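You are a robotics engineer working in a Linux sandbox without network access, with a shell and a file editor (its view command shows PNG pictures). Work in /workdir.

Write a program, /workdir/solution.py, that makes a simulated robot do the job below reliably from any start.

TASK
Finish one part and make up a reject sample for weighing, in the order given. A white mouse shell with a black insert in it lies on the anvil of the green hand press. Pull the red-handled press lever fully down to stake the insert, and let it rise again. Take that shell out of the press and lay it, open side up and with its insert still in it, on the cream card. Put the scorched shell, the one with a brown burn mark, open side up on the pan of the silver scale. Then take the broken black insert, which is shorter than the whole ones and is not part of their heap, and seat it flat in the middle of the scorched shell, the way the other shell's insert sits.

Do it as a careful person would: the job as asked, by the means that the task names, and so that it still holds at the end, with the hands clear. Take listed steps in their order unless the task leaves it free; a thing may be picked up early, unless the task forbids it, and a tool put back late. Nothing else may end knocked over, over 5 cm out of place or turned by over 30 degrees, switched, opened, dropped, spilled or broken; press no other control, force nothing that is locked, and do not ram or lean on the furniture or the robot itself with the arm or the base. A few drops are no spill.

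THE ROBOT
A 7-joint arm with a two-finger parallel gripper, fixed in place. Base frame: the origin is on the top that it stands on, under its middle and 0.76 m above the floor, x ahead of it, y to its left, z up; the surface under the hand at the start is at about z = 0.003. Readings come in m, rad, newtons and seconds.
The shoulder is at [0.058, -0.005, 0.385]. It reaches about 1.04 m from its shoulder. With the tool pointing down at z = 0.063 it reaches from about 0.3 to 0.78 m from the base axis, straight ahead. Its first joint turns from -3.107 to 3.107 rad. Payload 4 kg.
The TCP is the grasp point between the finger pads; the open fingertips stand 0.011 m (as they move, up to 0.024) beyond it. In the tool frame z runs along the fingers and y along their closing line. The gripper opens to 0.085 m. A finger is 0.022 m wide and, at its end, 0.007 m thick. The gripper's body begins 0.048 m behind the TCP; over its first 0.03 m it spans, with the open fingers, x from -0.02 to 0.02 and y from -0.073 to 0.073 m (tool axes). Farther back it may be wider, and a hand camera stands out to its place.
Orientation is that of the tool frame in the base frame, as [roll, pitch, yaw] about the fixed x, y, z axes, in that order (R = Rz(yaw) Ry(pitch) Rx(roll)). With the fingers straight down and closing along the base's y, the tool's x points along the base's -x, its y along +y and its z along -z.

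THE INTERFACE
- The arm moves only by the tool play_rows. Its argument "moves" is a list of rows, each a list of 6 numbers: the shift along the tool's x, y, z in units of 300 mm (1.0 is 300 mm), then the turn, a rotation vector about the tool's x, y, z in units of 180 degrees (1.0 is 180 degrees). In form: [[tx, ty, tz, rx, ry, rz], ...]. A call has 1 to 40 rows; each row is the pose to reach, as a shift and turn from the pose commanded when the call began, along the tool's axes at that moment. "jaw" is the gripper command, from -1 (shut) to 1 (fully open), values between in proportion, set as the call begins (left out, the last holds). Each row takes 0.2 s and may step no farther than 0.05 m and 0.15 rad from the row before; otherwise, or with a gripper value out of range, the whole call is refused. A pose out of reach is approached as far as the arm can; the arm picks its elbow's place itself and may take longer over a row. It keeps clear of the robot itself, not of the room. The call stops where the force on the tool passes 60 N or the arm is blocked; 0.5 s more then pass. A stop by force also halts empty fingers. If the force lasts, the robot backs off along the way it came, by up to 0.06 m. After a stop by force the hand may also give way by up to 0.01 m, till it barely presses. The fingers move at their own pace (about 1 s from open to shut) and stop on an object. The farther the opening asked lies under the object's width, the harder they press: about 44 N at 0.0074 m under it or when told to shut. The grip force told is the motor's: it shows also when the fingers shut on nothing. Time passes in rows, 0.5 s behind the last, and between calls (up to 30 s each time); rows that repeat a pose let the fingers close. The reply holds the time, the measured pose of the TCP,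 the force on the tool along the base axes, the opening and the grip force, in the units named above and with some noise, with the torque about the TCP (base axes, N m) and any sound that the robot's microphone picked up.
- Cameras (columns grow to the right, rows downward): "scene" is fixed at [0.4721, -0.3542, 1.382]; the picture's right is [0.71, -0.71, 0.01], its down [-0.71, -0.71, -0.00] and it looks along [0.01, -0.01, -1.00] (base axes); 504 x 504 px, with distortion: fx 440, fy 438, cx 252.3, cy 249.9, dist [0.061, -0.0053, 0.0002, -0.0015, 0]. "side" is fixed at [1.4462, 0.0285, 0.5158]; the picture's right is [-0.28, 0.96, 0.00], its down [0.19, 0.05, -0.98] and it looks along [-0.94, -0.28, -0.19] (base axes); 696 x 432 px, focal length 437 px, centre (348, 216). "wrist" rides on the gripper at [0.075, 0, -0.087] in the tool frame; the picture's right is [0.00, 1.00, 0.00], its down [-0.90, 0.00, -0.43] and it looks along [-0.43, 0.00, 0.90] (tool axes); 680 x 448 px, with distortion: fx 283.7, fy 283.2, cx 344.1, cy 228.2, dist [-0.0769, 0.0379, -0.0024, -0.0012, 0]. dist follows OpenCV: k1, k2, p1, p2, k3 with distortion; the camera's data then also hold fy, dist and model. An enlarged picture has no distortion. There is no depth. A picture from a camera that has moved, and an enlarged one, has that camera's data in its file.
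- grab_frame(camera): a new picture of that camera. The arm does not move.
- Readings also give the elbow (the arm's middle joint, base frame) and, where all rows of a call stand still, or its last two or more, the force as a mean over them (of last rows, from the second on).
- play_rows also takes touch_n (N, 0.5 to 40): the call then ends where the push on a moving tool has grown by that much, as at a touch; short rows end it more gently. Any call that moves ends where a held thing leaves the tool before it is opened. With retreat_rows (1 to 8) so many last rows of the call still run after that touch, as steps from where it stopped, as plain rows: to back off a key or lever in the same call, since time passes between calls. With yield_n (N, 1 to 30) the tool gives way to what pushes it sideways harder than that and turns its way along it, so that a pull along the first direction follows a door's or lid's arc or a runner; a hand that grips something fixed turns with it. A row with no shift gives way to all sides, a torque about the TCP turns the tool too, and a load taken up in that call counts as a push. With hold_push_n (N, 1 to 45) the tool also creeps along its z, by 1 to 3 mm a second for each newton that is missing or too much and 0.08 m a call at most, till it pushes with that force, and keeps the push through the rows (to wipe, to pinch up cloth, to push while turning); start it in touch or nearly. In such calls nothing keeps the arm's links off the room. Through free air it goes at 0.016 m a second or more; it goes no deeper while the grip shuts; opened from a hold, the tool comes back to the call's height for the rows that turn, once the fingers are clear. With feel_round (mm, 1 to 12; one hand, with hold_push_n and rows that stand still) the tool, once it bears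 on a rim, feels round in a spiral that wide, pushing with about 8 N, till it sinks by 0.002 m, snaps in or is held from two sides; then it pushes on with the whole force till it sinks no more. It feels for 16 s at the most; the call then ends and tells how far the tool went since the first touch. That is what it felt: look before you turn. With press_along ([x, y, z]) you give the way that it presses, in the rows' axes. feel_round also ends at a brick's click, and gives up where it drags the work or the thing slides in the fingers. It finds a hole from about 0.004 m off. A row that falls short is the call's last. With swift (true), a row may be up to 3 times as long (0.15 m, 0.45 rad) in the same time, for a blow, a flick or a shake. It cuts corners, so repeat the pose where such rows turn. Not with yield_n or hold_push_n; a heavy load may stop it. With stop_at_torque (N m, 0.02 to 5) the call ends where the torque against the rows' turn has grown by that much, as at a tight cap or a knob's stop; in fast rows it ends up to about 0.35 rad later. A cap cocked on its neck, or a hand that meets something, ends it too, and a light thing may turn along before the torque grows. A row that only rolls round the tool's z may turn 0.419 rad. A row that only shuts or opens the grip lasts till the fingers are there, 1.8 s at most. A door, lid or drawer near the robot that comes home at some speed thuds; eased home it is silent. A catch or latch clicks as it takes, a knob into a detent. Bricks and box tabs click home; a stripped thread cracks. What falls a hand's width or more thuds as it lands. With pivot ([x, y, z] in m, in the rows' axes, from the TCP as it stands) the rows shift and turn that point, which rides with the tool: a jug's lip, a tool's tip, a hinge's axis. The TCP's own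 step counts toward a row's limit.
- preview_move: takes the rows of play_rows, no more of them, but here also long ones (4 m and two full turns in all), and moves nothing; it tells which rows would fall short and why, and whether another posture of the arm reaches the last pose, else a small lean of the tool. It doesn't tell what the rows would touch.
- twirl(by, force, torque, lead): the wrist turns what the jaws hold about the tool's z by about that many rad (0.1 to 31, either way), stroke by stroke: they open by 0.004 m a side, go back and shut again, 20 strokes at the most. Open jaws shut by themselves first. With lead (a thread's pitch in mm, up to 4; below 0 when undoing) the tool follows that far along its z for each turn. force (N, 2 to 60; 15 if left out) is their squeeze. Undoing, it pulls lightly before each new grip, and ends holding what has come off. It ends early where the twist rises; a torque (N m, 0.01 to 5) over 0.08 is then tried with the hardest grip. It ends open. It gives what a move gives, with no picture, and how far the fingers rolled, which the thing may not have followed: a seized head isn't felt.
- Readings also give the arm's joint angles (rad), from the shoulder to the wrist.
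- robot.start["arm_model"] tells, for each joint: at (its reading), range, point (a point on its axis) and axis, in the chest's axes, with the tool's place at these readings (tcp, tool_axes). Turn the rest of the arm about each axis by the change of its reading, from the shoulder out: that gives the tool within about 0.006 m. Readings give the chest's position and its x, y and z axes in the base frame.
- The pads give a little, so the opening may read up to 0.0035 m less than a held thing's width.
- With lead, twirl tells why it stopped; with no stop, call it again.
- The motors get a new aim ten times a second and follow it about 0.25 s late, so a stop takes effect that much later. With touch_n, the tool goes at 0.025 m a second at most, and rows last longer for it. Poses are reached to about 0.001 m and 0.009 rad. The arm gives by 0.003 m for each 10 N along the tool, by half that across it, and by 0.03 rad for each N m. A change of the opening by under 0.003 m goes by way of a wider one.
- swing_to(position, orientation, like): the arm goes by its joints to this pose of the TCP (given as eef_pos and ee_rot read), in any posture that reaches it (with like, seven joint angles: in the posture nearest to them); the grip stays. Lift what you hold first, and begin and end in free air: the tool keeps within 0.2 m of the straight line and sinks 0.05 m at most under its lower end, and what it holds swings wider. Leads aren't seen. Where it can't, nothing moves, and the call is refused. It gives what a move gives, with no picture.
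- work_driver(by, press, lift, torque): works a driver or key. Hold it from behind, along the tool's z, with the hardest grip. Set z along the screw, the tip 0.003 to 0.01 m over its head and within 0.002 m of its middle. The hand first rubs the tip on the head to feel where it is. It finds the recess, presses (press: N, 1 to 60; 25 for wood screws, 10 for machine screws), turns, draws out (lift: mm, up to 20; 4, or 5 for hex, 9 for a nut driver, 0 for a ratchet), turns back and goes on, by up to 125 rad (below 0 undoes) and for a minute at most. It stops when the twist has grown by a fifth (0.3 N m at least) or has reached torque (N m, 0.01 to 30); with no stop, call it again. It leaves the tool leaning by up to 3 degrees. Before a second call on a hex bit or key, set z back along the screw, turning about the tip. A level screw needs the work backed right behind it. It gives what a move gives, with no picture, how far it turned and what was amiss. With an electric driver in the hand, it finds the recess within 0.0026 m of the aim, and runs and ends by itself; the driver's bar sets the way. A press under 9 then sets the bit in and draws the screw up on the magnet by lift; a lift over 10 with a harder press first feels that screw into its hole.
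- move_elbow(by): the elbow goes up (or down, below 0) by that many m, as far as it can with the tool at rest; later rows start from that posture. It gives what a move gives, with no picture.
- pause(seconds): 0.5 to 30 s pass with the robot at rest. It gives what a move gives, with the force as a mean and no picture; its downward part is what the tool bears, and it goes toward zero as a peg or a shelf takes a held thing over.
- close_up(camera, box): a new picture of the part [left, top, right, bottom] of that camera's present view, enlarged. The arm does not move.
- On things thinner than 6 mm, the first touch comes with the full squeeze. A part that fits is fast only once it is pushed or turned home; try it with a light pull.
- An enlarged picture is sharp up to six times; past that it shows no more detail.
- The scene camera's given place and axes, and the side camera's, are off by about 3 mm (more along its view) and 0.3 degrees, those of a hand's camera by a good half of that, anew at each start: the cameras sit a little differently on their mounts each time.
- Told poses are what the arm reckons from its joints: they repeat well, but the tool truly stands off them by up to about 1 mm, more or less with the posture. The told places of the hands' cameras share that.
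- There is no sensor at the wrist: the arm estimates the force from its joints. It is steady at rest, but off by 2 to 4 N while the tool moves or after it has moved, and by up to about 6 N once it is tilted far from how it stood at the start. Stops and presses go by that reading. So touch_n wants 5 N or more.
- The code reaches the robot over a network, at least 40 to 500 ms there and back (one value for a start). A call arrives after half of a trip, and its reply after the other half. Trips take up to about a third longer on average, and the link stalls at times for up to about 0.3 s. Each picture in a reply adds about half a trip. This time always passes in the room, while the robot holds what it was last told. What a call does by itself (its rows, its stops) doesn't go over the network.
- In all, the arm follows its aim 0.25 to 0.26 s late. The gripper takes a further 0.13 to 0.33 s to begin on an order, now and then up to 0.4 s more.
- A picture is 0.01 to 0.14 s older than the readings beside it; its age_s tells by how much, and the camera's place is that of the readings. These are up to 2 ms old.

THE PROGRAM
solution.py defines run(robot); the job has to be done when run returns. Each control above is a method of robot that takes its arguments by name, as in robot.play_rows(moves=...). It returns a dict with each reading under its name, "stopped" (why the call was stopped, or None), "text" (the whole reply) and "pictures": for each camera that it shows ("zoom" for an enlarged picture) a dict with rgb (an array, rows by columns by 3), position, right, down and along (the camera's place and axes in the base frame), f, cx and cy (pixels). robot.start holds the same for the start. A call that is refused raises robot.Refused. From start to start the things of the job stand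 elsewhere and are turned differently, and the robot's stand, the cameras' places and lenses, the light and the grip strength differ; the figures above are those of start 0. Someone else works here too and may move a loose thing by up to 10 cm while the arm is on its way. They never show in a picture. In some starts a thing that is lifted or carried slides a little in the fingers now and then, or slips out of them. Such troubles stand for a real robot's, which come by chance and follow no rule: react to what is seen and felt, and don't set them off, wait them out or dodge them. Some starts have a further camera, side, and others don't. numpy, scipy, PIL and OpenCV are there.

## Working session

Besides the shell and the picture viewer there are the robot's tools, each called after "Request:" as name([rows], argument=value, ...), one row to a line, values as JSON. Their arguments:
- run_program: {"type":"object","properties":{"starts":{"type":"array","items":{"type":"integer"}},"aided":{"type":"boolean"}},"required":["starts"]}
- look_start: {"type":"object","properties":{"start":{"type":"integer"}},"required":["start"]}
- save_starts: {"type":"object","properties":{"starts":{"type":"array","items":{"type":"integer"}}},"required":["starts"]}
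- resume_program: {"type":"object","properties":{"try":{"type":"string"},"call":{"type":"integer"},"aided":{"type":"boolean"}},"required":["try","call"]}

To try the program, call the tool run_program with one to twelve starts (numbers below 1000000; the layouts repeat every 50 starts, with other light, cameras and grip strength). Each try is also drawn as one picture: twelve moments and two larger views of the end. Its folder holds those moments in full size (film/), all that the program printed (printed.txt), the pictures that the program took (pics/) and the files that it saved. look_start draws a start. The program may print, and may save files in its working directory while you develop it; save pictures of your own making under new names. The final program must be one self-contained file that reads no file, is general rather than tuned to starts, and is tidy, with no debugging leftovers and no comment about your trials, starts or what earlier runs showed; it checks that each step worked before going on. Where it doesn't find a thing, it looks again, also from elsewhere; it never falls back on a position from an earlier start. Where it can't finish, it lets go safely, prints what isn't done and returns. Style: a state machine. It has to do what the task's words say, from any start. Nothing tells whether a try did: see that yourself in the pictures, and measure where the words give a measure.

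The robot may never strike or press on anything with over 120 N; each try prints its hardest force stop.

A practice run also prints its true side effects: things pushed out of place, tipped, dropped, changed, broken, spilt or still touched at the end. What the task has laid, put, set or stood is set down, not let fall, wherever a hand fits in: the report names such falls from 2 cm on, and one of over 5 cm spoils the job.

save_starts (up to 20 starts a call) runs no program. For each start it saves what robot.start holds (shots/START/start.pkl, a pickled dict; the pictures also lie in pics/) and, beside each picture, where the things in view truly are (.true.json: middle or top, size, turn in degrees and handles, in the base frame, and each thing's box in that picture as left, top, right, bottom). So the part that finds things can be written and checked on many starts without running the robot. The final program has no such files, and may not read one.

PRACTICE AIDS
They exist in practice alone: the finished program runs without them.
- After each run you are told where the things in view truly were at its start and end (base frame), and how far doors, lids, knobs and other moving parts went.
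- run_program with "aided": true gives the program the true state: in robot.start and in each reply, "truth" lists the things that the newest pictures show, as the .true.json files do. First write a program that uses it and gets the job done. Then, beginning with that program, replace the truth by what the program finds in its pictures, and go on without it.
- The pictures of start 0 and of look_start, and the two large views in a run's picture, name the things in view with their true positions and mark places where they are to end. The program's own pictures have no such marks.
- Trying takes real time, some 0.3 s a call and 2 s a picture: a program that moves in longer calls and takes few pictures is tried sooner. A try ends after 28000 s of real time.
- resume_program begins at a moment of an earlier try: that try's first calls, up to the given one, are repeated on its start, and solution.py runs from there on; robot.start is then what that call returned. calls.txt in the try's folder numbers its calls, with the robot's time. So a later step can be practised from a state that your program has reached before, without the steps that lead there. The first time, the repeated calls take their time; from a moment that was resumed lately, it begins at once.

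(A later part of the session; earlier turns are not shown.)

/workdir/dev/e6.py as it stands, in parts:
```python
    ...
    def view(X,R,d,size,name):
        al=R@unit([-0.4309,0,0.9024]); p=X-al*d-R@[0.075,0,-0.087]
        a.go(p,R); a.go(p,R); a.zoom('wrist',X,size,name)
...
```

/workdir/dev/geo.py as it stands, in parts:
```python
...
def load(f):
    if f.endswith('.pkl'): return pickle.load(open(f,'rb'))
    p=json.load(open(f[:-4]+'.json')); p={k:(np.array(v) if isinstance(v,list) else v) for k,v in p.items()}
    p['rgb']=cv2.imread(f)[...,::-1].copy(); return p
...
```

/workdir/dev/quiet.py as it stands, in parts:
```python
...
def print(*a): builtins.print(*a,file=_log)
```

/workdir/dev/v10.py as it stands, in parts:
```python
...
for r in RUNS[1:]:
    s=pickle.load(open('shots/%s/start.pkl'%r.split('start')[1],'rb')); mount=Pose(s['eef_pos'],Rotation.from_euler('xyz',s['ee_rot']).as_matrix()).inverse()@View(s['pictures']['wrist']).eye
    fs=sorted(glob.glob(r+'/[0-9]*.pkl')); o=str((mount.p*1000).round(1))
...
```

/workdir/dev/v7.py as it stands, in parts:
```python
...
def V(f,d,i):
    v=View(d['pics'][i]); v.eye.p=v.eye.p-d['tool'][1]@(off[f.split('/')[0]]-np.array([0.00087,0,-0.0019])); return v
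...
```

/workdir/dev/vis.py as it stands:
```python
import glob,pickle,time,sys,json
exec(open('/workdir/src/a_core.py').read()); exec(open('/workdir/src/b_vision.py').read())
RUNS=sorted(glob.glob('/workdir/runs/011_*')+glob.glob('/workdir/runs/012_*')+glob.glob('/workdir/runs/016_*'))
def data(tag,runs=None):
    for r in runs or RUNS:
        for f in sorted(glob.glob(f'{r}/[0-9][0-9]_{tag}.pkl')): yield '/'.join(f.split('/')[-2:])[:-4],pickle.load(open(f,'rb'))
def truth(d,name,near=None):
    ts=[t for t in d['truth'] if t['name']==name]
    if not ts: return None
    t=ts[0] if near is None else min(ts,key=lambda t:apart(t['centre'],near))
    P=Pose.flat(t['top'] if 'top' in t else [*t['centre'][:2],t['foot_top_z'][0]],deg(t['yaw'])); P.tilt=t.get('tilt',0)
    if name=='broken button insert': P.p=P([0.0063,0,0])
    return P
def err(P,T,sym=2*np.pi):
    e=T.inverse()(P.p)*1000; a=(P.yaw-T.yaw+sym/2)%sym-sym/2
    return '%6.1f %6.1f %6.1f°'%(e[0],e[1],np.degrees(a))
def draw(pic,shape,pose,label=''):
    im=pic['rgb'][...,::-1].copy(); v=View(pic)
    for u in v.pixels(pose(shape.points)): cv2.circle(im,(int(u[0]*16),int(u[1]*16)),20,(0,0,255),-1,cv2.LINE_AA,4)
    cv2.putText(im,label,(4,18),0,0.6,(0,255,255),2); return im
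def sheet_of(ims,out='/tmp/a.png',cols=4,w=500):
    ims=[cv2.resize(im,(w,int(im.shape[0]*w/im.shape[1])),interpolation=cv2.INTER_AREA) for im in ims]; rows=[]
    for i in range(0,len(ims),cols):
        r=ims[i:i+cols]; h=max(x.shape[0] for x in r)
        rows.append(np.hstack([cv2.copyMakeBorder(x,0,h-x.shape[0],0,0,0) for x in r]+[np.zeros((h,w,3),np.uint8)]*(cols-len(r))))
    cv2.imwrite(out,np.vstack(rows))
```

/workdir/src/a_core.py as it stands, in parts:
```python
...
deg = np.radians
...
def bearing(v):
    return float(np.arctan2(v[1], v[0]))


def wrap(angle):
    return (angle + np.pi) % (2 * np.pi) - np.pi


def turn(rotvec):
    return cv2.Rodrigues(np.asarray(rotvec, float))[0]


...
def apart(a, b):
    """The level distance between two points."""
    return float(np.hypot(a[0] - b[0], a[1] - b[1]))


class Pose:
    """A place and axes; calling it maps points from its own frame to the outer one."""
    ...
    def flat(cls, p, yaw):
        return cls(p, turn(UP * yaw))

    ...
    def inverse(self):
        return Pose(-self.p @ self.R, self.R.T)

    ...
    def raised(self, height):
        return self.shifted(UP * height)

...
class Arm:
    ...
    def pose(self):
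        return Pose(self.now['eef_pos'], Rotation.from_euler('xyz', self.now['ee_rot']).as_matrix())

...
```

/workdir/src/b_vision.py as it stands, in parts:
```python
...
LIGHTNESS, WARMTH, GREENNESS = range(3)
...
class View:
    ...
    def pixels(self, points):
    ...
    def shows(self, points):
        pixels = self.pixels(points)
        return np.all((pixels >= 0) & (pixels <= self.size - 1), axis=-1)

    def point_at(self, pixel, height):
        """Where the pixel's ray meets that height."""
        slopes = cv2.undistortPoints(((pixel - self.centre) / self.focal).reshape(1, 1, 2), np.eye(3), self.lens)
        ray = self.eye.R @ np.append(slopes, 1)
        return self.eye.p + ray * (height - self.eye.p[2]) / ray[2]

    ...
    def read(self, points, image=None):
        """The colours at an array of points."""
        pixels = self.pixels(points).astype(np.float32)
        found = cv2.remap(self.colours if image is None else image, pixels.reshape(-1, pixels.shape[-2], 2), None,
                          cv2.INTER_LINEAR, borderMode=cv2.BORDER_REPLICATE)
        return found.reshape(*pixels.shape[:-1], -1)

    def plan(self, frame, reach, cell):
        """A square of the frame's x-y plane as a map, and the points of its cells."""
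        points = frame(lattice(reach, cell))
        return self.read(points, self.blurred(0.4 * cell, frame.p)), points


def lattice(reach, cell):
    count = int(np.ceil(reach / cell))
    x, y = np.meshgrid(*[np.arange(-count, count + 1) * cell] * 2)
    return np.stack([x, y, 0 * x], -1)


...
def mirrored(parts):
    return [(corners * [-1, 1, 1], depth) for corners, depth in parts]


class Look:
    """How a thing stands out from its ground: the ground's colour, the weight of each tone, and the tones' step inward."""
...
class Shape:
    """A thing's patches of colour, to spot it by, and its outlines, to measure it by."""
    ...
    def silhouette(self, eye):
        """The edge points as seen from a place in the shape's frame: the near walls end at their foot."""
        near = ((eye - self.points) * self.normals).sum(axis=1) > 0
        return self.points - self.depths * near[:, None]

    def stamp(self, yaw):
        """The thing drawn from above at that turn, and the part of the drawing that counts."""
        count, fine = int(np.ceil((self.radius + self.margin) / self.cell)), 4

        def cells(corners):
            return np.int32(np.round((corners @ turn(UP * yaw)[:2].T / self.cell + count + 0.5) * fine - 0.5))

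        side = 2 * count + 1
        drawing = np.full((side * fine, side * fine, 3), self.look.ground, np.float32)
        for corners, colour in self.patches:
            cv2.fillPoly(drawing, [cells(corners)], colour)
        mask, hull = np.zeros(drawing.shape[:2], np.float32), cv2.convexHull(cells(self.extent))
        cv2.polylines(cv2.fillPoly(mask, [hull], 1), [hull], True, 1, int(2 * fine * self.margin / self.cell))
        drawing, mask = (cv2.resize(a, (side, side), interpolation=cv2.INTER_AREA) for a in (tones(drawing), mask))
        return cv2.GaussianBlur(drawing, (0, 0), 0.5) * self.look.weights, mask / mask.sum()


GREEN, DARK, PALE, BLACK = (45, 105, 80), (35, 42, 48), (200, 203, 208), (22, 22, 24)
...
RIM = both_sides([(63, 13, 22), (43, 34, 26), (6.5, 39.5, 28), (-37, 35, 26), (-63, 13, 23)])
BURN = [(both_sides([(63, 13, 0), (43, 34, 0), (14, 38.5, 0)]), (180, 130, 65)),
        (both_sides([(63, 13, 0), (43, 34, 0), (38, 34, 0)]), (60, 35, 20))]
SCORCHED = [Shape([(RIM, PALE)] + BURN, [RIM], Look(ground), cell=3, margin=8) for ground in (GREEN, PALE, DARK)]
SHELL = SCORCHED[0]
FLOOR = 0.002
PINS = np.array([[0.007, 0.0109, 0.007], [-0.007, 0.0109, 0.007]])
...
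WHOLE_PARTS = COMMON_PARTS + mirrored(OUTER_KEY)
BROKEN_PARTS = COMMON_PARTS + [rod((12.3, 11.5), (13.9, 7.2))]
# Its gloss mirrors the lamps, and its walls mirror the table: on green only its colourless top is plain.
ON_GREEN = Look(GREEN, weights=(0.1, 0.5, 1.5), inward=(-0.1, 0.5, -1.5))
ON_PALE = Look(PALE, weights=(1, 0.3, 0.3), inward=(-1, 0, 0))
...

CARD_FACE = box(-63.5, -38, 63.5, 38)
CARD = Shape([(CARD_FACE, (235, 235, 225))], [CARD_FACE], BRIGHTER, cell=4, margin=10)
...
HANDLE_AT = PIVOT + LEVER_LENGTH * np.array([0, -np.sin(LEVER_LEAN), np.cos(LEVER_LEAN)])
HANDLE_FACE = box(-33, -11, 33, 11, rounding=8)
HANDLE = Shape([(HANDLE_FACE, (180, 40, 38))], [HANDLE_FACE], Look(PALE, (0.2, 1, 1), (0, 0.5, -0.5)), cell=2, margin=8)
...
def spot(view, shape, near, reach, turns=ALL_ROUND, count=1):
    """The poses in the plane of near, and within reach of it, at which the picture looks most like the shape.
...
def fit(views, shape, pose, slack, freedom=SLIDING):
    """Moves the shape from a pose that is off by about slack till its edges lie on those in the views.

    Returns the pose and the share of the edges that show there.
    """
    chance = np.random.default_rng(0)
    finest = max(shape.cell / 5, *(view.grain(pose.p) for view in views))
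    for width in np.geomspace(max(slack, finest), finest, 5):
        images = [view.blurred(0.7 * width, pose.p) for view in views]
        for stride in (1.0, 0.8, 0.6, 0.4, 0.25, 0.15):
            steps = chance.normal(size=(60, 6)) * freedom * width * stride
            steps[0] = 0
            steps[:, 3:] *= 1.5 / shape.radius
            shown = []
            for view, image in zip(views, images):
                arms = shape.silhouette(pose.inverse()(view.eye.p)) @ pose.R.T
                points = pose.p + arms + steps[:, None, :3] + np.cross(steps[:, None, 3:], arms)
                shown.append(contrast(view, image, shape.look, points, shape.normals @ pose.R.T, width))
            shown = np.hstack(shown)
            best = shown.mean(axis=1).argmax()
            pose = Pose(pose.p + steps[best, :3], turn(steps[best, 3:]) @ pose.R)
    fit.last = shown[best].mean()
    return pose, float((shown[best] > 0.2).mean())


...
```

```bash
cd /workdir; cat > dev/v11.py <<'E'
exec(open('dev/v7.py').read().split("if __name__")[0])
np.set_printoptions(suppress=True)
for n in (12,14):
  s=pickle.load(open(f'shots/{n}/start.pkl','rb'))
  for f,d in [('start',dict(pics=[s['pictures']['wrist']],tool=(np.array(s['eef_pos']),Rotation.from_euler('xyz',s['ee_rot']).as_matrix())))]+list(data('*',[f'/workdir/runs/016_start{n}'])):
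    if 'scene' in f or 'down' in f or 'survey' in f or 'carry' in f: continue
    p=d['pics'][0]; T=Pose(*d['tool']); e=p['position']-T([0.075,0,-0.0877]); print('%-30s'%f,'base',(e*1000).round(1),'tool',(e@T.R*1000).round(1),'axes',(T.R.T@p['right']*1000).round(1)[[0,2]],(T.R.T@p['along']*1000).round(1),T.p.round(2),round(np.degrees(T.yaw)))
E
python dev/v11.py; grep -n -i "eef\|time" runs/016_start12/calls.txt | head -5; head -c 600 runs/016_start12/calls.txt
```

```text
start                          base [-0.5  0.6 -0.3] tool [0.5 0.6 0.3] axes [1.4 1.3] [-431.6   -0.6  902. ] [ 0.21 -0.31  0.57] -180
016_start12/01_handle          base [-0.2  0.6  0.2] tool [ 0.  -0.5 -0.5] axes [0.6 1.7] [-429.4   -1.3  903. ] [ 0.52 -0.63  0.47] -121
016_start12/04_handle_after    base [-0.1 -0.2  0.5] tool [0.5 0.1 0.1] axes [0.2 2.6] [-429.7   -2.3  902.9] [ 0.52 -0.63  0.47] -119
016_start12/05_card            base [ 0.   0.2 -0.1] tool [-0.2 -0.2 -0. ] axes [ 2.1 -0. ] [-430.5    0.9  902.6] [ 0.35 -0.43  0.15] -51
016_start12/06_anvil           base [0.2 0.4 0.3] tool [ 0.2 -0.4 -0.3] axes [1.2 2.2] [-428.8   -1.6  903.5] [ 0.47 -0.54  0.23] -41
016_start12/07_pregrasp_press  base [-0.2  1.5 -0.7] tool [-1.6  0.3  0.1] axes [2.3 2.7] [-429.9   -1.4  902.8] [ 0.5  -0.59  0.18] -95
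016_start12/08_held_press      base [-0.2  0.5  0.1] tool [-0.5  0.1 -0.3] axes [1.7 2.2] [-431.    -1.3  902.3] [ 0.52 -0.6   0.15] -95
016_start12/14_laid            base [-0.3  0.4 -0.3] tool [-0.6  0.   0.1] axes [2.4 0.8] [-428.8    0.4  903.4] [ 0.35 -0.43  0.13] -51
016_start12/15_pan             base [-0.1  0.3 -0.1] tool [-0.3 -0.2 -0. ] axes [1.9 0.6] [-429.     0.2  903.3] [ 0.5  -0.32  0.19] -32
016_start12/16_reject          base [-0.3 -0.3  0. ] tool [-0.2  0.4 -0.1] axes [-0.9  1.5] [-429.1   -1.7  903.3] [ 0.63 -0.22  0.11] -20
016_start12/17_pregrasp_table  base [-0.3  0.7 -0. ] tool [-0.7  0.1 -0.1] axes [ 3.  -0.1] [-429.4    1.4  903.1] [ 0.57 -0.23  0.07] -78
016_start12/18_held_table      base [-0.1  0.8  0.4] tool [-0.8 -0.3 -0.3] axes [2.5 0.6] [-429.5    0.6  903.2] [ 0.59 -0.22  0.03] -78
016_start12/23_onpan           base [-0.5  0.5 -0.2] tool [-0.7 -0.1 -0.1] axes [2.1 1.4] [-428.3   -0.3  903.6] [ 0.5  -0.32  0.13] -32
016_start12/24_insert          base [0.  0.7 0.2] tool [ 0.1 -0.7 -0.1] axes [ 1.8 -0.6] [-429.6    1.3  903. ] [0.56 0.04 0.09] 3
016_start12/25_insabove        base [-0.5  1.  -0.3] tool [-0.6  1.   0.4] axes [2.1 1.9] [-428.7   -0.9  903.5] [0.63 0.09 0.09] -127
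016_start12/26_preinsert       base [-0.2  0.6 -0.1] tool [-0.4  0.5  0.1] axes [2.1 0.6] [-429.7    0.3  903. ] [0.58 0.03 0.07] -127
016_start12/27_straddle        base [-0.1  0.4 -0.2] tool [-0.3  0.3  0.2] axes [1.8 0.3] [-429.8    0.5  903. ] [0.58 0.03 0.02] -127
016_start12/28_inhand          base [-0.2  0.6 -0.5] tool [-0.4  0.5  0.5] axes [1.7 0.3] [-429.7    0.4  902.9] [0.58 0.03 0.03] -127
016_start12/29_pinsabove       base [-1.   1.8  0. ] tool [ 2.1 -0.  -0. ] axes [2.6 0.4] [-431.5    0.8  902.1] [ 0.56 -0.4   0.08] 120
016_start12/30_pins            base [-0.   0.7 -0.1] tool [0.6 0.3 0.1] axes [2.4 0.6] [-431.7    0.5  902.1] [ 0.54 -0.35  0.08] 120
016_start12/31_seating         base [-0.3  0.9 -0.2] tool [0.9 0.1 0.2] axes [2.2 0.7] [-432.3    0.4  901.8] [ 0.53 -0.34  0.05] 120
016_start12/32_released        base [-0.2  0.9 -0.1] tool [0.9 0.2 0.1] axes [2.5 0.4] [-432.5    0.6  901.6] [ 0.53 -0.34  0.05] 120
016_start12/33_seatedabove     base [-0.4  0.7 -0.2] tool [ 0.8 -0.   0.2] axes [2.2 1. ] [-432.9    0.2  901.4] [ 0.56 -0.4   0.08] 120
016_start12/34_seated          base [ 0.1  0.6 -0.2] tool [-0.3 -0.6  0. ] axes [ 2.3 -0.3] [-429.1    1.2  903.3] [ 0.5  -0.32  0.11] -32
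start                          base [ 0.3 -0.9  0.1] tool [-0.3 -0.9 -0. ] axes [-0.9 -0.7] [-428.3    0.4  903.7] [ 0.13 -0.35  0.57] -180
016_start14/01_handle          base [ 0.9 -0.7  0.4] tool [ 0.4 -0.   1.2] axes [ 1.  -0.7] [-430.6    1.1  902.6] [ 0.45 -0.56  0.47] -122
016_start14/04_handle_after    base [ 1.  -0.8  0.3] tool [0.4 0.1 1.3] axes [1.5 0.7] [-430.6    0.   902.6] [ 0.45 -0.56  0.47] -121
016_start14/05_card            base [ 0.4 -0.9 -0.1] tool [0.8 0.2 0.5] axes [ 0.4 -2.3] [-429.8    2.2  902.9] [ 0.31 -0.38  0.15] -51
016_start14/06_anvil           base [ 0.6 -1.1  0.3] tool [0.8 0.5 0.9] axes [ 1.  -0.9] [-430.2    1.3  902.7] [ 0.4  -0.47  0.23] -41
016_start14/07_pregrasp_press  base [ 0.5 -1.  -0.1] tool [ 0.9 -0.4  0.6] axes [ 1.2 -0.2] [-429.6    0.7  903.1] [ 0.43 -0.52  0.18] -95
016_start14/08_held_press      base [ 0.4 -0.7  0.1] tool [ 0.7 -0.4  0.3] axes [ 0.8 -0.6] [-429.     0.8  903.2] [ 0.45 -0.53  0.15] -95
016_start14/14_laid            base [ 1.2 -0.2 -0.2] tool [ 0.7 -0.8  0.6] axes [2.6 0.3] [-431.8    0.9  902. ] [ 0.31 -0.38  0.13] -51
016_start14/15_pan             base [ 0.7 -0.6 -0. ] tool [0.9 0.2 0.4] axes [-0.1 -1.6] [-431.2    1.3  902.2] [ 0.43 -0.25  0.19] -30
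016_start14/16_reject          base [ 0.5 -1.3 -0.1] tool [0.5 1.2 0.3] axes [-0.9  0.7] [-430.6   -1.   902.5] [ 0.54 -0.06  0.11] -6
016_start14/17_pregrasp_table  base [ 0.6 -0.4  0.1] tool [ 0.7 -0.1  0. ] axes [ 0.4 -0.9] [-430.7    0.9  902.4] [ 0.53 -0.13  0.07] -47
016_start14/18_held_table      base [ 0.7 -0.5 -0.3] tool [0.8 0.  0.3] axes [-1.8 -1.1] [-430.6    0.3  902.6] [ 0.55 -0.11  0.03] -47
016_start14/23_onpan           base [ 0.2 -0.6  0.3] tool [ 0.6  0.4 -0.1] axes [-0.5 -0.4] [-430.9    0.1  902.4] [ 0.43 -0.25  0.13] -30
016_start14/24_insert          base [ 0.6 -0.7 -0.1] tool [0.8 0.2 0.5] axes [ 0.2 -2.7] [-430.     2.7  902.8] [0.41 0.18 0.09] -37
016_start14/25_insabove        base [ 0.7 -0.7 -0.2] tool [1.  0.  0.2] axes [ 1.1 -0.6] [-431.     1.   902.4] [0.39 0.21 0.09] -44
016_start14/26_preinsert       base [ 0.4 -1.  -0.4] tool [1.  0.4 0.4] axes [-0.6 -0.7] [-430.2    0.4  902.7] [0.44 0.16 0.07] -44
016_start14/27_straddle        base [ 0.9 -1.2 -0.4] tool [1.4 0.2 0.4] axes [-3.2 -1. ] [-431.    -0.4  902.3] [0.44 0.16 0.02] -44
016_start14/28_inhand          base [ 0.4 -0.7 -0. ] tool [0.8 0.2 0. ] axes [ 0.3 -0.5] [-429.7    0.5  903. ] [0.44 0.16 0.03] -44
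016_start14/29_pinsabove       base [ 0.7 -0.6 -0.2] tool [-0.1  0.9  0.2] axes [-0.3  1.1] [-433.6   -1.1  901.2] [ 0.41 -0.32  0.08] 50
016_start14/30_pins            base [ 0.5 -0.4 -0.1] tool [-0.   0.7  0.2] axes [-0.2  0.7] [-429.1   -0.8  903.3] [ 0.45 -0.28  0.08] 50
016_start14/31_seating         base [ 0.4 -0.8  0. ] tool [-0.4  0.8 -0. ] axes [-0.6 -0.1] [-430.9   -0.1  902.4] [ 0.46 -0.26  0.05] 50
016_start14/32_released        base [ 0.4 -1.  -0.1] tool [-0.5  0.9  0.1] axes [-0.9  0.2] [-431.3   -0.5  902.2] [ 0.46 -0.26  0.05] 50
016_start14/33_seatedabove     base [ 0.4 -0.9  0.2] tool [-0.4  0.9 -0.1] axes [-0.6  1.1] [-430.7   -1.2  902.5] [ 0.41 -0.32  0.08] 50
016_start14/34_seated          base [ 0.6 -0.6 -0.1] tool [0.7 0.2 0.4] axes [ 0.4 -1. ] [-430.7    1.2  902.5] [ 0.43 -0.25  0.11] -30
1 0.1 s grab_frame
2 0.3 s close_up
3 0.5 s close_up
4 0.6 s close_up
5 0.8 s close_up
6 7.8 s swing_to
7 14.6 s swing_to
8 14.7 s grab_frame
9 20.1 s play_rows
10 22.3 s play_rows
11 27.8 s play_rows
12 31.8 s play_rows
13 31.9 s grab_frame
14 35.3 s play_rows
15 35.4 s grab_frame
16 42.2 s play_rows
17 44.6 s play_rows
18 46.1 s play_rows
19 46.2 s grab_frame
20 48.1 s swing_to
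21 49.9 s swing_to
22 50.1 s grab_frame
23 50.2 s close_up
24 53.9 s swing_to
25 54.0 s grab_frame
26 54.2 s close_up
27 59.3 s swing_to
28 64.0 s swing_to
29 65.2 s play_rows
30 65.4 s grab_frame
31 67.6 s play_rows
```

```bash
cd /workdir; cp solution.py dev/last_aided_solution.py; cat > solution.py <<'E'
import numpy as np
def run(robot):
    print(list(robot.start))
    r=robot.grab_frame(camera='wrist'); print(list(r), r['text'][:300])
    r=robot.close_up(camera='wrist',box=[100,100,200,200]); print(list(r), r['text'][:300])
    r=robot.play_rows(moves=[[0,0,0.1,0,0,0]]); print(list(r), list(r.get('pictures') or []), r['text'])
    for k in range(6):
        r=robot.pause(seconds=0.5); p=robot.grab_frame(camera='wrist')['pictures']['wrist']; print(r['eef_pos'],r['ee_rot'],p['position'],p['along'])
E
```

```text
(no output)
```

Request:
run_program(starts=[12], aided=true)

```text
start 12: the program ran to its end; ended at 9 s after 15 calls; force stops 0; side effects: none; picture: runs/017_start12/film.png
truly, at the start (base frame, m): press lever middle [0.642, -0.661, 0.364], turned to -0.0 degrees (shut 0.0, open 110.0); mouse shell middle [0.572, -0.63, 0.129], turned -49.0 degrees; batch card middle [0.367, -0.453, 0.003], turned 132.0 degrees; scorched mouse shell middle [0.656, -0.235, 0.014], turned 144.0 degrees; bench scale pan top [0.529, -0.334, 0.021], turned -45.0 degrees; broken button insert middle [0.585, 0.038, 0.002], turned -127.0 degrees; mouse shell seat top [0.656, -0.235, 0.002], turned 144.0 degrees
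truly, at the end (base frame, m): press lever middle [0.642, -0.661, 0.364], turned to -0.0 degrees (shut 0.0, open 110.0); mouse shell middle [0.572, -0.63, 0.129], turned -49.0 degrees; batch card middle [0.367, -0.453, 0.003], turned 132.0 degrees; scorched mouse shell middle [0.656, -0.235, 0.014], turned 144.0 degrees; bench scale pan top [0.529, -0.334, 0.021], turned -45.0 degrees; broken button insert middle [0.585, 0.038, 0.002], turned -127.0 degrees; mouse shell seat top [0.656, -0.235, 0.002], turned 144.0 degrees
truly, parts that move: press lever turns from 0 (shut) to 110 (open) degrees: -0 at the start, -0 to -0 on the way, -0 at the end
['stopped', 'text', 'time_s', 'eef_pos', 'ee_rot', 'force', 'ft_torque', 'opening', 'grip_force', 'joint angles', 'elbow', 'chest position', 'chest axes', 'truth', 'pictures', 'arm_model']
['stopped', 'text', 'taken', 'truth', 'pictures'] taken
['stopped', 'text', '4.32 times; it has an f, cx and cy of its own', 'truth', 'pictures'] 4.32 times; it has an f, cx and cy of its own
['stopped', 'text', 'time_s', 'eef_pos', 'ee_rot', 'force', 'ft_torque', 'opening', 'grip_force', 'joint angles', 'elbow', "joints allow a turn about the tool's z of", 'chest position', 'chest axes', 'truth', 'pictures'] [] time_s: 1.2
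eef_pos: [0.2085, -0.3131, 0.5389]
ee_rot: [-3.141, 0.0, -3.14]
force: [-0.5, 0.1, 0.5]
ft_torque: [0.02, 0.01, 0.06]
opening: 0.0851
grip_force: 0.0
joint angles: [-0.803, 0.079, 0.37, 1.356, -0.03, 1.712, -1.972]
elbow: [0.0801, -0.03, 0.804]
joints allow a turn about the tool's z of: [1.047, -5.061]
chest position: [-0.0002, 0.0, 0.3849]
chest axes: [[1.0, 0.0, 0.0], [0.0, 1.0, 0.0], [0.0, 0.0, 1.0]]
[0.2085, -0.3131, 0.5387] [-3.141, 0.0, -3.14] [ 0.1333 -0.3126  0.6263] [ 4.315e-01 -6.000e-04 -9.021e-01]
[0.2085, -0.3131, 0.5387] [-3.141, 0.0, -3.14] [ 0.1333 -0.3126  0.6263] [ 4.314e-01 -5.000e-04 -9.021e-01]
[0.2085, -0.3131, 0.5387] [-3.141, 0.0, -3.14] [ 0.1333 -0.3126  0.6263] [ 4.314e-01 -5.000e-04 -9.021e-01]
[0.2085, -0.3131, 0.5387] [-3.141, 0.0, -3.14] [ 0.1333 -0.3126  0.6263] [ 4.315e-01 -5.000e-04 -9.021e-01]
[0.2085, -0.3131, 0.5387] [-3.141, 0.0, -3.14] [ 0.1333 -0.3126  0.6263] [ 4.315e-01 -5.000e-04 -9.021e-01]
[0.2085, -0.3131, 0.5387] [-3.141, 0.0, -3.14] [ 0.1333 -0.3126  0.6263] [ 4.314e-01 -5.000e-04 -9.021e-01]
```

```bash
cd /workdir; cat > dev/v12.py <<'E'
exec(open('dev/v7.py').read().split("if __name__")[0])
ims=[]
for tag,i in (('pinsabove',1),('pins',1),('onpan',2)):
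  for f,d in list(data(tag))[-12:]:
    T=truth(d,'scorched mouse shell'); v=V(f,d,i); v.colours=d['pics'][i]['rgb'].astype(np.float32)
    im,_=v.plan(T@Pose.flat([0,0.0109,0.007],0),0.012,0.00008); im=np.uint8(im[70:-70][::-1,:,::-1]).copy(); cv2.putText(im,f[4:],(2,12),0,0.4,(0,0,255)); ims.append(im)
sheet_of(ims,cols=6,w=300)
E
python dev/v12.py
```

```text
(no output)
```

View /tmp/a.png

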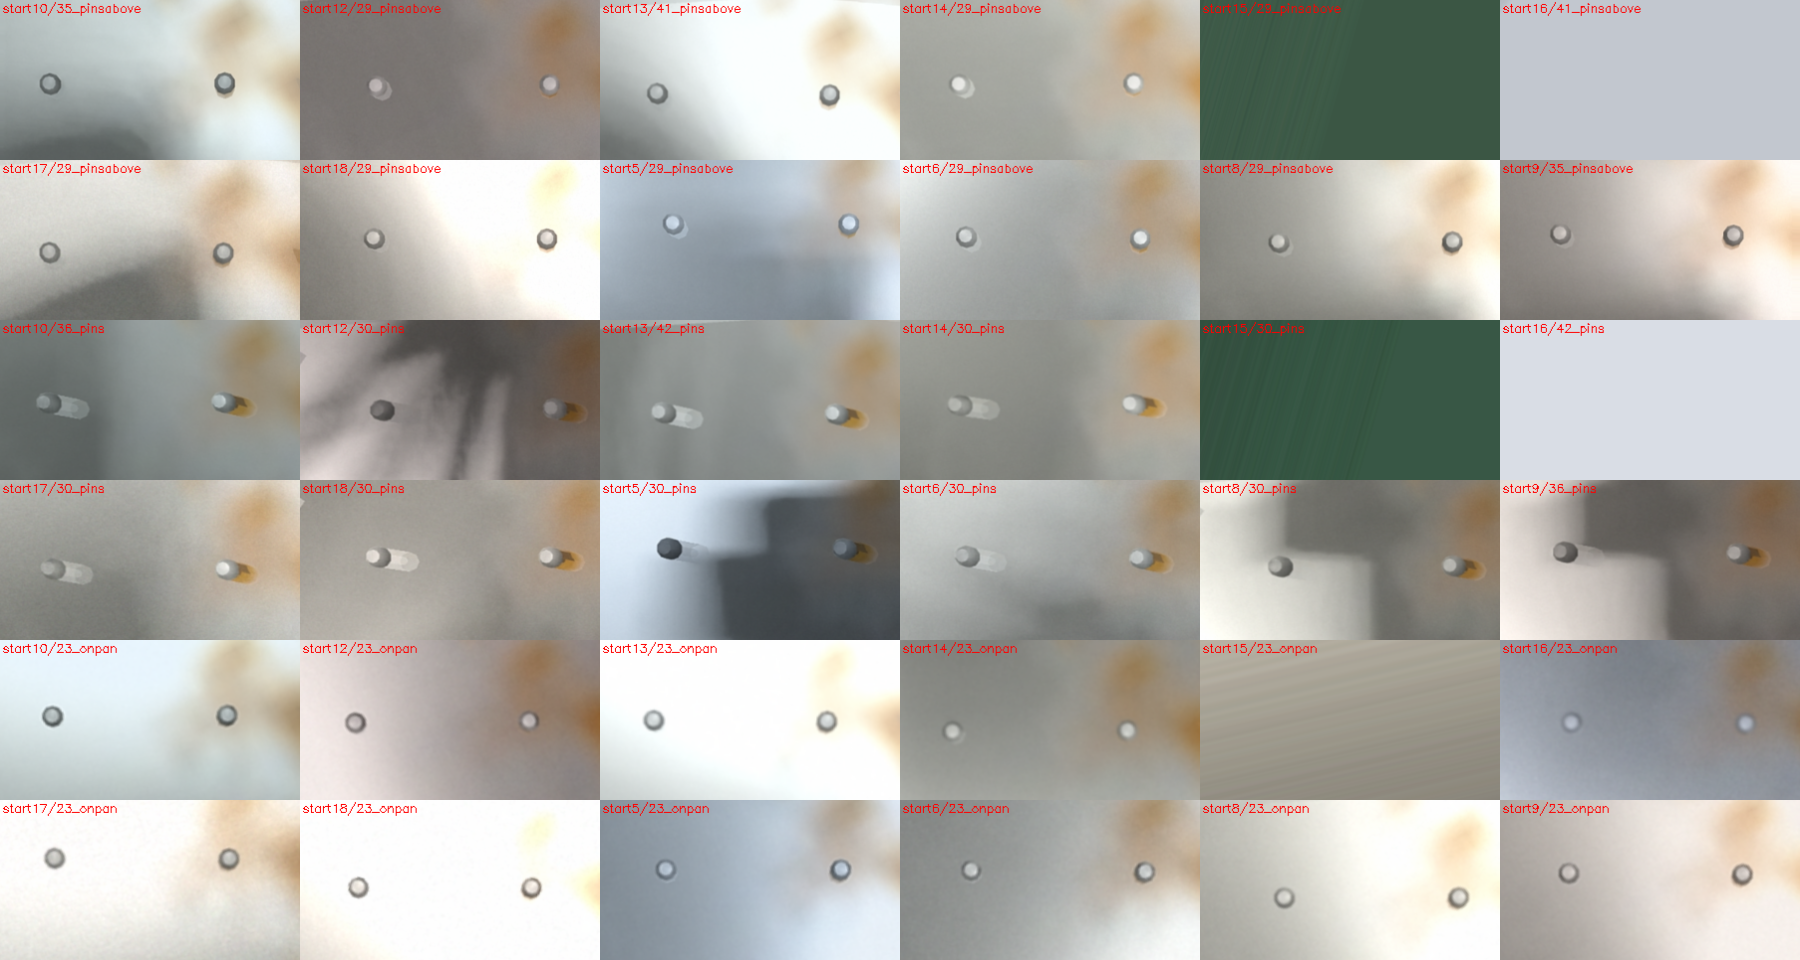

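```bash
cd /workdir; grep -h "^angle" runs/016_*/log.txt | tr '\n' ' '; python - <<'E'
s=open('src/b_vision.py').read()
s=s.replace('''                arms = shape.silhouette(pose.inverse()(view.eye.p)) @ pose.R.T
                points = pose.p + arms + steps[:, None, :3] + np.cross(steps[:, None, 3:], arms)
''','''                arms = shape.silhouette(pose.inverse()(view.eye.p))
                points = pose(arms + steps[:, None, :3] + np.cross(steps[:, None, 3:], arms))
''')
s=s.replace("pose = Pose(pose.p + steps[best, :3], turn(steps[best, 3:]) @ pose.R)","pose = pose @ Pose(steps[best, :3], turn(steps[best, 3:]))")
s=s.replace("    fit.last = shown[best].mean()\n","")
s=s.replace('''    def stamp(self, yaw):''','''    def gap(self, pose, points):
        """How far the points lie outside the outline, if that is convex, seen from above; below zero inside."""
        inner = pose.inverse()(points)[..., None, :]
        return ((inner - self.points) * self.normals).sum(axis=-1).max(axis=-1)

    def stamp(self, yaw):''')
s=s.replace('''SCORCHED = [Shape([(RIM, PALE)] + BURN, [RIM], Look(ground), cell=3, margin=8) for ground in (GREEN, PALE, DARK)]
SHELL = SCORCHED[0]
''','''SCORCHED = {ground: Shape([(RIM, PALE)] + BURN, [RIM], Look(ground), cell=3, margin=8) for ground in (GREEN, PALE, DARK)}
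SHELL = SCORCHED[GREEN]
''')
a=s.index('ON_GREEN = Look'); b=s.index('CARD_FACE =')
s=s[:a]+'''INSERT_LOOKS = [Look(GREEN, weights=(0.1, 0.5, 1.5), inward=(-0.1, 0.5, -1.5)),
                Look(PALE, weights=(1, 0.3, 0.3), inward=(-1, 0, 0)),
                Look(DARK, weights=(0.5, 1.5, 0.5), inward=(-0.5, 1.5, 0))]


def insert_shapes(parts):
    outlines, extent = [corners for corners, _ in parts], [corners for corners, _ in WHOLE_PARTS]
    return {look.ground: Shape([(corners, BLACK) for corners in outlines], outlines, look, cell=1.3, margin=4, extent=extent,
                               depths=[depth * (look.ground != GREEN) for _, depth in parts]) for look in INSERT_LOOKS}


WHOLE, BROKEN, OVERTURNED = map(insert_shapes, (WHOLE_PARTS, BROKEN_PARTS, mirrored(BROKEN_PARTS)))

'''+s[b:]
s+='''

def find_pins(view, shell):
    """The shell's pose by its two pins, each a bright dot in a darker ring when seen from above; or None."""
    radius = np.linalg.norm(lattice(0.0008, 0.0001), axis=2)
    dot, ring = radius < 0.0004, (radius > 0.00055) & (radius < 0.00081)
    found = []
    for pin in PINS:
        plan, points = view.plan(shell @ Pose.flat(pin, 0), 0.004, 0.0001)
        answer = cv2.filter2D(plan[..., LIGHTNESS], -1, dot / dot.sum() - ring / ring.sum())
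        if answer.max() < 0.03:
            return None
        found.append(points.reshape(-1, 3)[answer.argmax()])
    if abs(apart(*found) - apart(*PINS)) > 0.0005:
        return None
    return Pose.flat(np.mean(found, axis=0), bearing(found[0] - found[1])) @ Pose.flat(-PINS.mean(axis=0), 0)
'''
open('src/b_vision.py','w').write(s)
E
cat > dev/v13.py <<'E'
exec(open('dev/v7.py').read().split("if __name__")[0])
def short(P,T): return err(P,T).replace('  ',' ') if P else 'None'
for tag,i in (('pinsabove',1),('seatedabove',1)):
  print(tag,[short(find_pins(V(f,d,i),truth(d,'scorched mouse shell')),truth(d,'scorched mouse shell')) for f,d in data(tag) if truth(d,'scorched mouse shell')])
E=[]
for f,d in data('handle'):
    s=pickle.load(open('shots/%s/start.pkl'%f.split('/')[0].split('start')[1],'rb'))
    L=[t for t in json.load(open('shots/%s/pics/000_scene.true.json'%f.split('/')[0].split('start')[1]))['things'] if t['name']=='press lever'][0]; P=Pose.flat([*L['pivot'][:2],0],bearing(L['axis']))
    R=d['tool'][1]; H=Pose(P(HANDLE_AT),R@np.diag([1,-1,-1])); v=V(f,d,0)
    lk,Q=spot(v,HANDLE,H,0.04,turns=[0])[0]; Q,sh=fit([v],HANDLE,Q,0.002); X=v.point_at(v.pixels(Q.p),HANDLE_AT[2]); E.append([lk,sh,*(P.inverse()(X)-HANDLE_AT)[:2]*1000,*(H.inverse()(Q.p)*1000)[:2]])
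E=np.array(E); print('handle',E.mean(0).round(2),E.std(0).round(2),E.min(0).round(2))
for tag,name in (('pregrasp_table',0),('held_table',0),('carry_table',0),('pregrasp_press',1),('held_press',1),('carry_press',1)):
    E=[]
    for f,d in data(tag):
        v=V(f,d,0); T=truth(d,'mouse shell',d['tool'][0]) if name else truth(d,'scorched mouse shell')
        if T is None or T.tilt>3: continue
        if name: T=T.raised(FLOOR)
        lk,Q,S=max([(*spot(v,S,T,0.012,turns=deg(np.arange(-8,9,4)))[0],S) for S in ([WHOLE[PALE]] if name else SCORCHED.values())],key=lambda x:x[0]); Q,sh=fit([v],S,Q,S.cell)
        E.append([lk,sh,*T.inverse()(Q.p)[:2]*1000,np.degrees(wrap(Q.yaw-T.yaw))])
    E=np.array(E); print(tag,len(E),E.mean(0).round(2),E.std(0).round(2),E.min(0).round(2),E.max(0).round(2))
E
python dev/v13.py
```

```text
angle 106.33528849326709 angle 106.42538762930135 angle 106.45365772247604 angle 106.4824098252178 angle 106.18275281498993 angle 106.5705980418443 angle 106.0858899558078 angle 106.98742181190276 angle 106.53982943508973 angle 106.4908281871278 angle 106.27953840120313 angle 106.30865826776117 pinsabove [' -0.9  -0.2  0.4°', '  1.1  -0.3  0.4°', ' -0.6  -1.1  -0.4°', ' -0.2  -0.2  0.4°', 'None', 'None', ' -1.1  -1.0  -0.0°', '  0.8  0.1  -0.0°', '  0.8  1.3  0.0°', '  0.1  0.2  -0.8°', '  1.3  -0.2  -0.0°', ' -0.3  0.5  -0.4°']
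seatedabove ['None', 'None', 'None', 'None', 'None', ' -5.5  -1.1  -7.7°', 'None', '  0.8  0.3  -0.4°', '  1.0  1.4  -0.0°', 'None', '  1.2  0.6  0.4°', ' -0.1  0.2  -0.4°']
handle [ 0.83  0.92 15.28  1.4   4.79  1.21] [0.01 0.01 2.61 1.11 0.7  0.97] [ 0.81  0.91  8.12 -0.04  2.9   0.02]
pregrasp_table 19 [ 0.72  0.88 -0.6  -0.09  0.35] [0.08 0.03 1.65 1.23 1.26] [ 0.57  0.83 -3.59 -2.14 -2.01] [0.83 0.94 2.01 2.11 1.67]
held_table 19 [ 0.62  0.7  -0.61  4.4  -1.06] [0.1  0.19 5.58 7.38 6.5 ] [  0.5    0.36  -9.43  -4.47 -15.65] [ 0.78  0.9  18.48 19.49 10.6 ]
carry_table 57 [ 0.58  0.66 -0.56  4.04 -2.46] [0.13 0.15 7.15 9.2  8.83] [  0.09   0.36 -12.59 -21.67 -30.96] [ 0.76  0.86 30.65 21.5  14.02]
pregrasp_press 19 [ 0.8   0.97  0.03 -0.04 -0.74] [0.02 0.01 1.1  0.89 0.36] [ 0.77  0.95 -2.1  -1.39 -1.38] [0.83 0.98 2.55 1.89 0.02]
held_press 19 [ 0.8   0.95  0.59  0.57 -0.48] [0.02 0.01 1.07 1.04 0.7 ] [ 0.76  0.93 -1.53 -1.05 -1.88] [0.83 0.96 2.65 3.23 0.87]
carry_press 69 [ 0.77  0.96  0.95  1.21 -0.7 ] [0.03 0.01 0.99 0.98 0.58] [ 0.71  0.94 -1.55 -1.28 -1.91] [0.84 0.99 3.29 3.32 0.65]
```

```bash
cd /workdir; grep -h "^shut" runs/016_*/log.txt | sed 's/.*op \([0-9.-]*\) \([0-9.]*\).*/\1,\2/' | tr '\n' ' '; sed -i 's/HANDLE_FACE = box(-33, -11, 33, 11, rounding=8)/HANDLE_FACE = box(-28.2, -11, 37.8, 11, rounding=8)/' src/b_vision.py
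cat > dev/v14.py <<'E'
exec(open('dev/v7.py').read().split("if __name__")[0])
ims=[];A=[]
for f,d in data('carry_table'):
    v=V(f,d,0); T=truth(d,'scorched mouse shell')
    if T is None or T.tilt>3: continue
    Q,sh=fit([v],SHELL,T,0.002); Q2,sh2=fit([v],SHELL,T.raised(0.032),0.002); A.append([sh,sh2,apart(Q.p,T.p)*1000,v.shows(T(SHELL.points)).mean()])
    if len(A)%5==0: ims.append(draw(d['pics'][0],SHELL,Q,f+' %.2f'%sh))
A=np.array(A); print(); print(np.percentile(A,[0,10,50,90,100],axis=0).round(2)); sheet_of(ims[:8])
E
python dev/v14.py
```

```text
0.0025,36.6 0.0025,36.5 0.0276,24.8 0.0276,25.0 0.0023,22.8 0.0023,22.5 0.0277,27.6 0.0023,35.0 0.002,34.7 0.0277,24.1 0.0277,24.2 0.0281,23.7 0.0024,14.2 0.0024,14.0 0.0275,19.5 0.0032,33.7 0.0024,33.2 0.0276,22.9 0.0024,28.2 0.0024,27.8 0.0276,20.5 0.0273,20.9 0.0204,0.1 0.0024,26.2 0.0024,25.6 0.0275,30.7 0.0024,15.4 0.0024,15.7 0.0212,0.0 0.0024,18.8 0.0024,17.7 0.0211,0.5 0.0024,24.3 0.0024,23.7 0.0275,23.2 0.0024,27.4 0.0024,26.8 0.0213,0.1 0.0023,32.0 0.0023,31.7 0.0275,22.7 0.0212,0.1 
[[ 0.52  0.19  0.41  1.  ]
 [ 0.66  0.27  0.76  1.  ]
 [ 0.76  0.4   1.99  1.  ]
 [ 0.85  0.54  4.36  1.  ]
 [ 0.96  0.68 10.25  1.  ]]
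```

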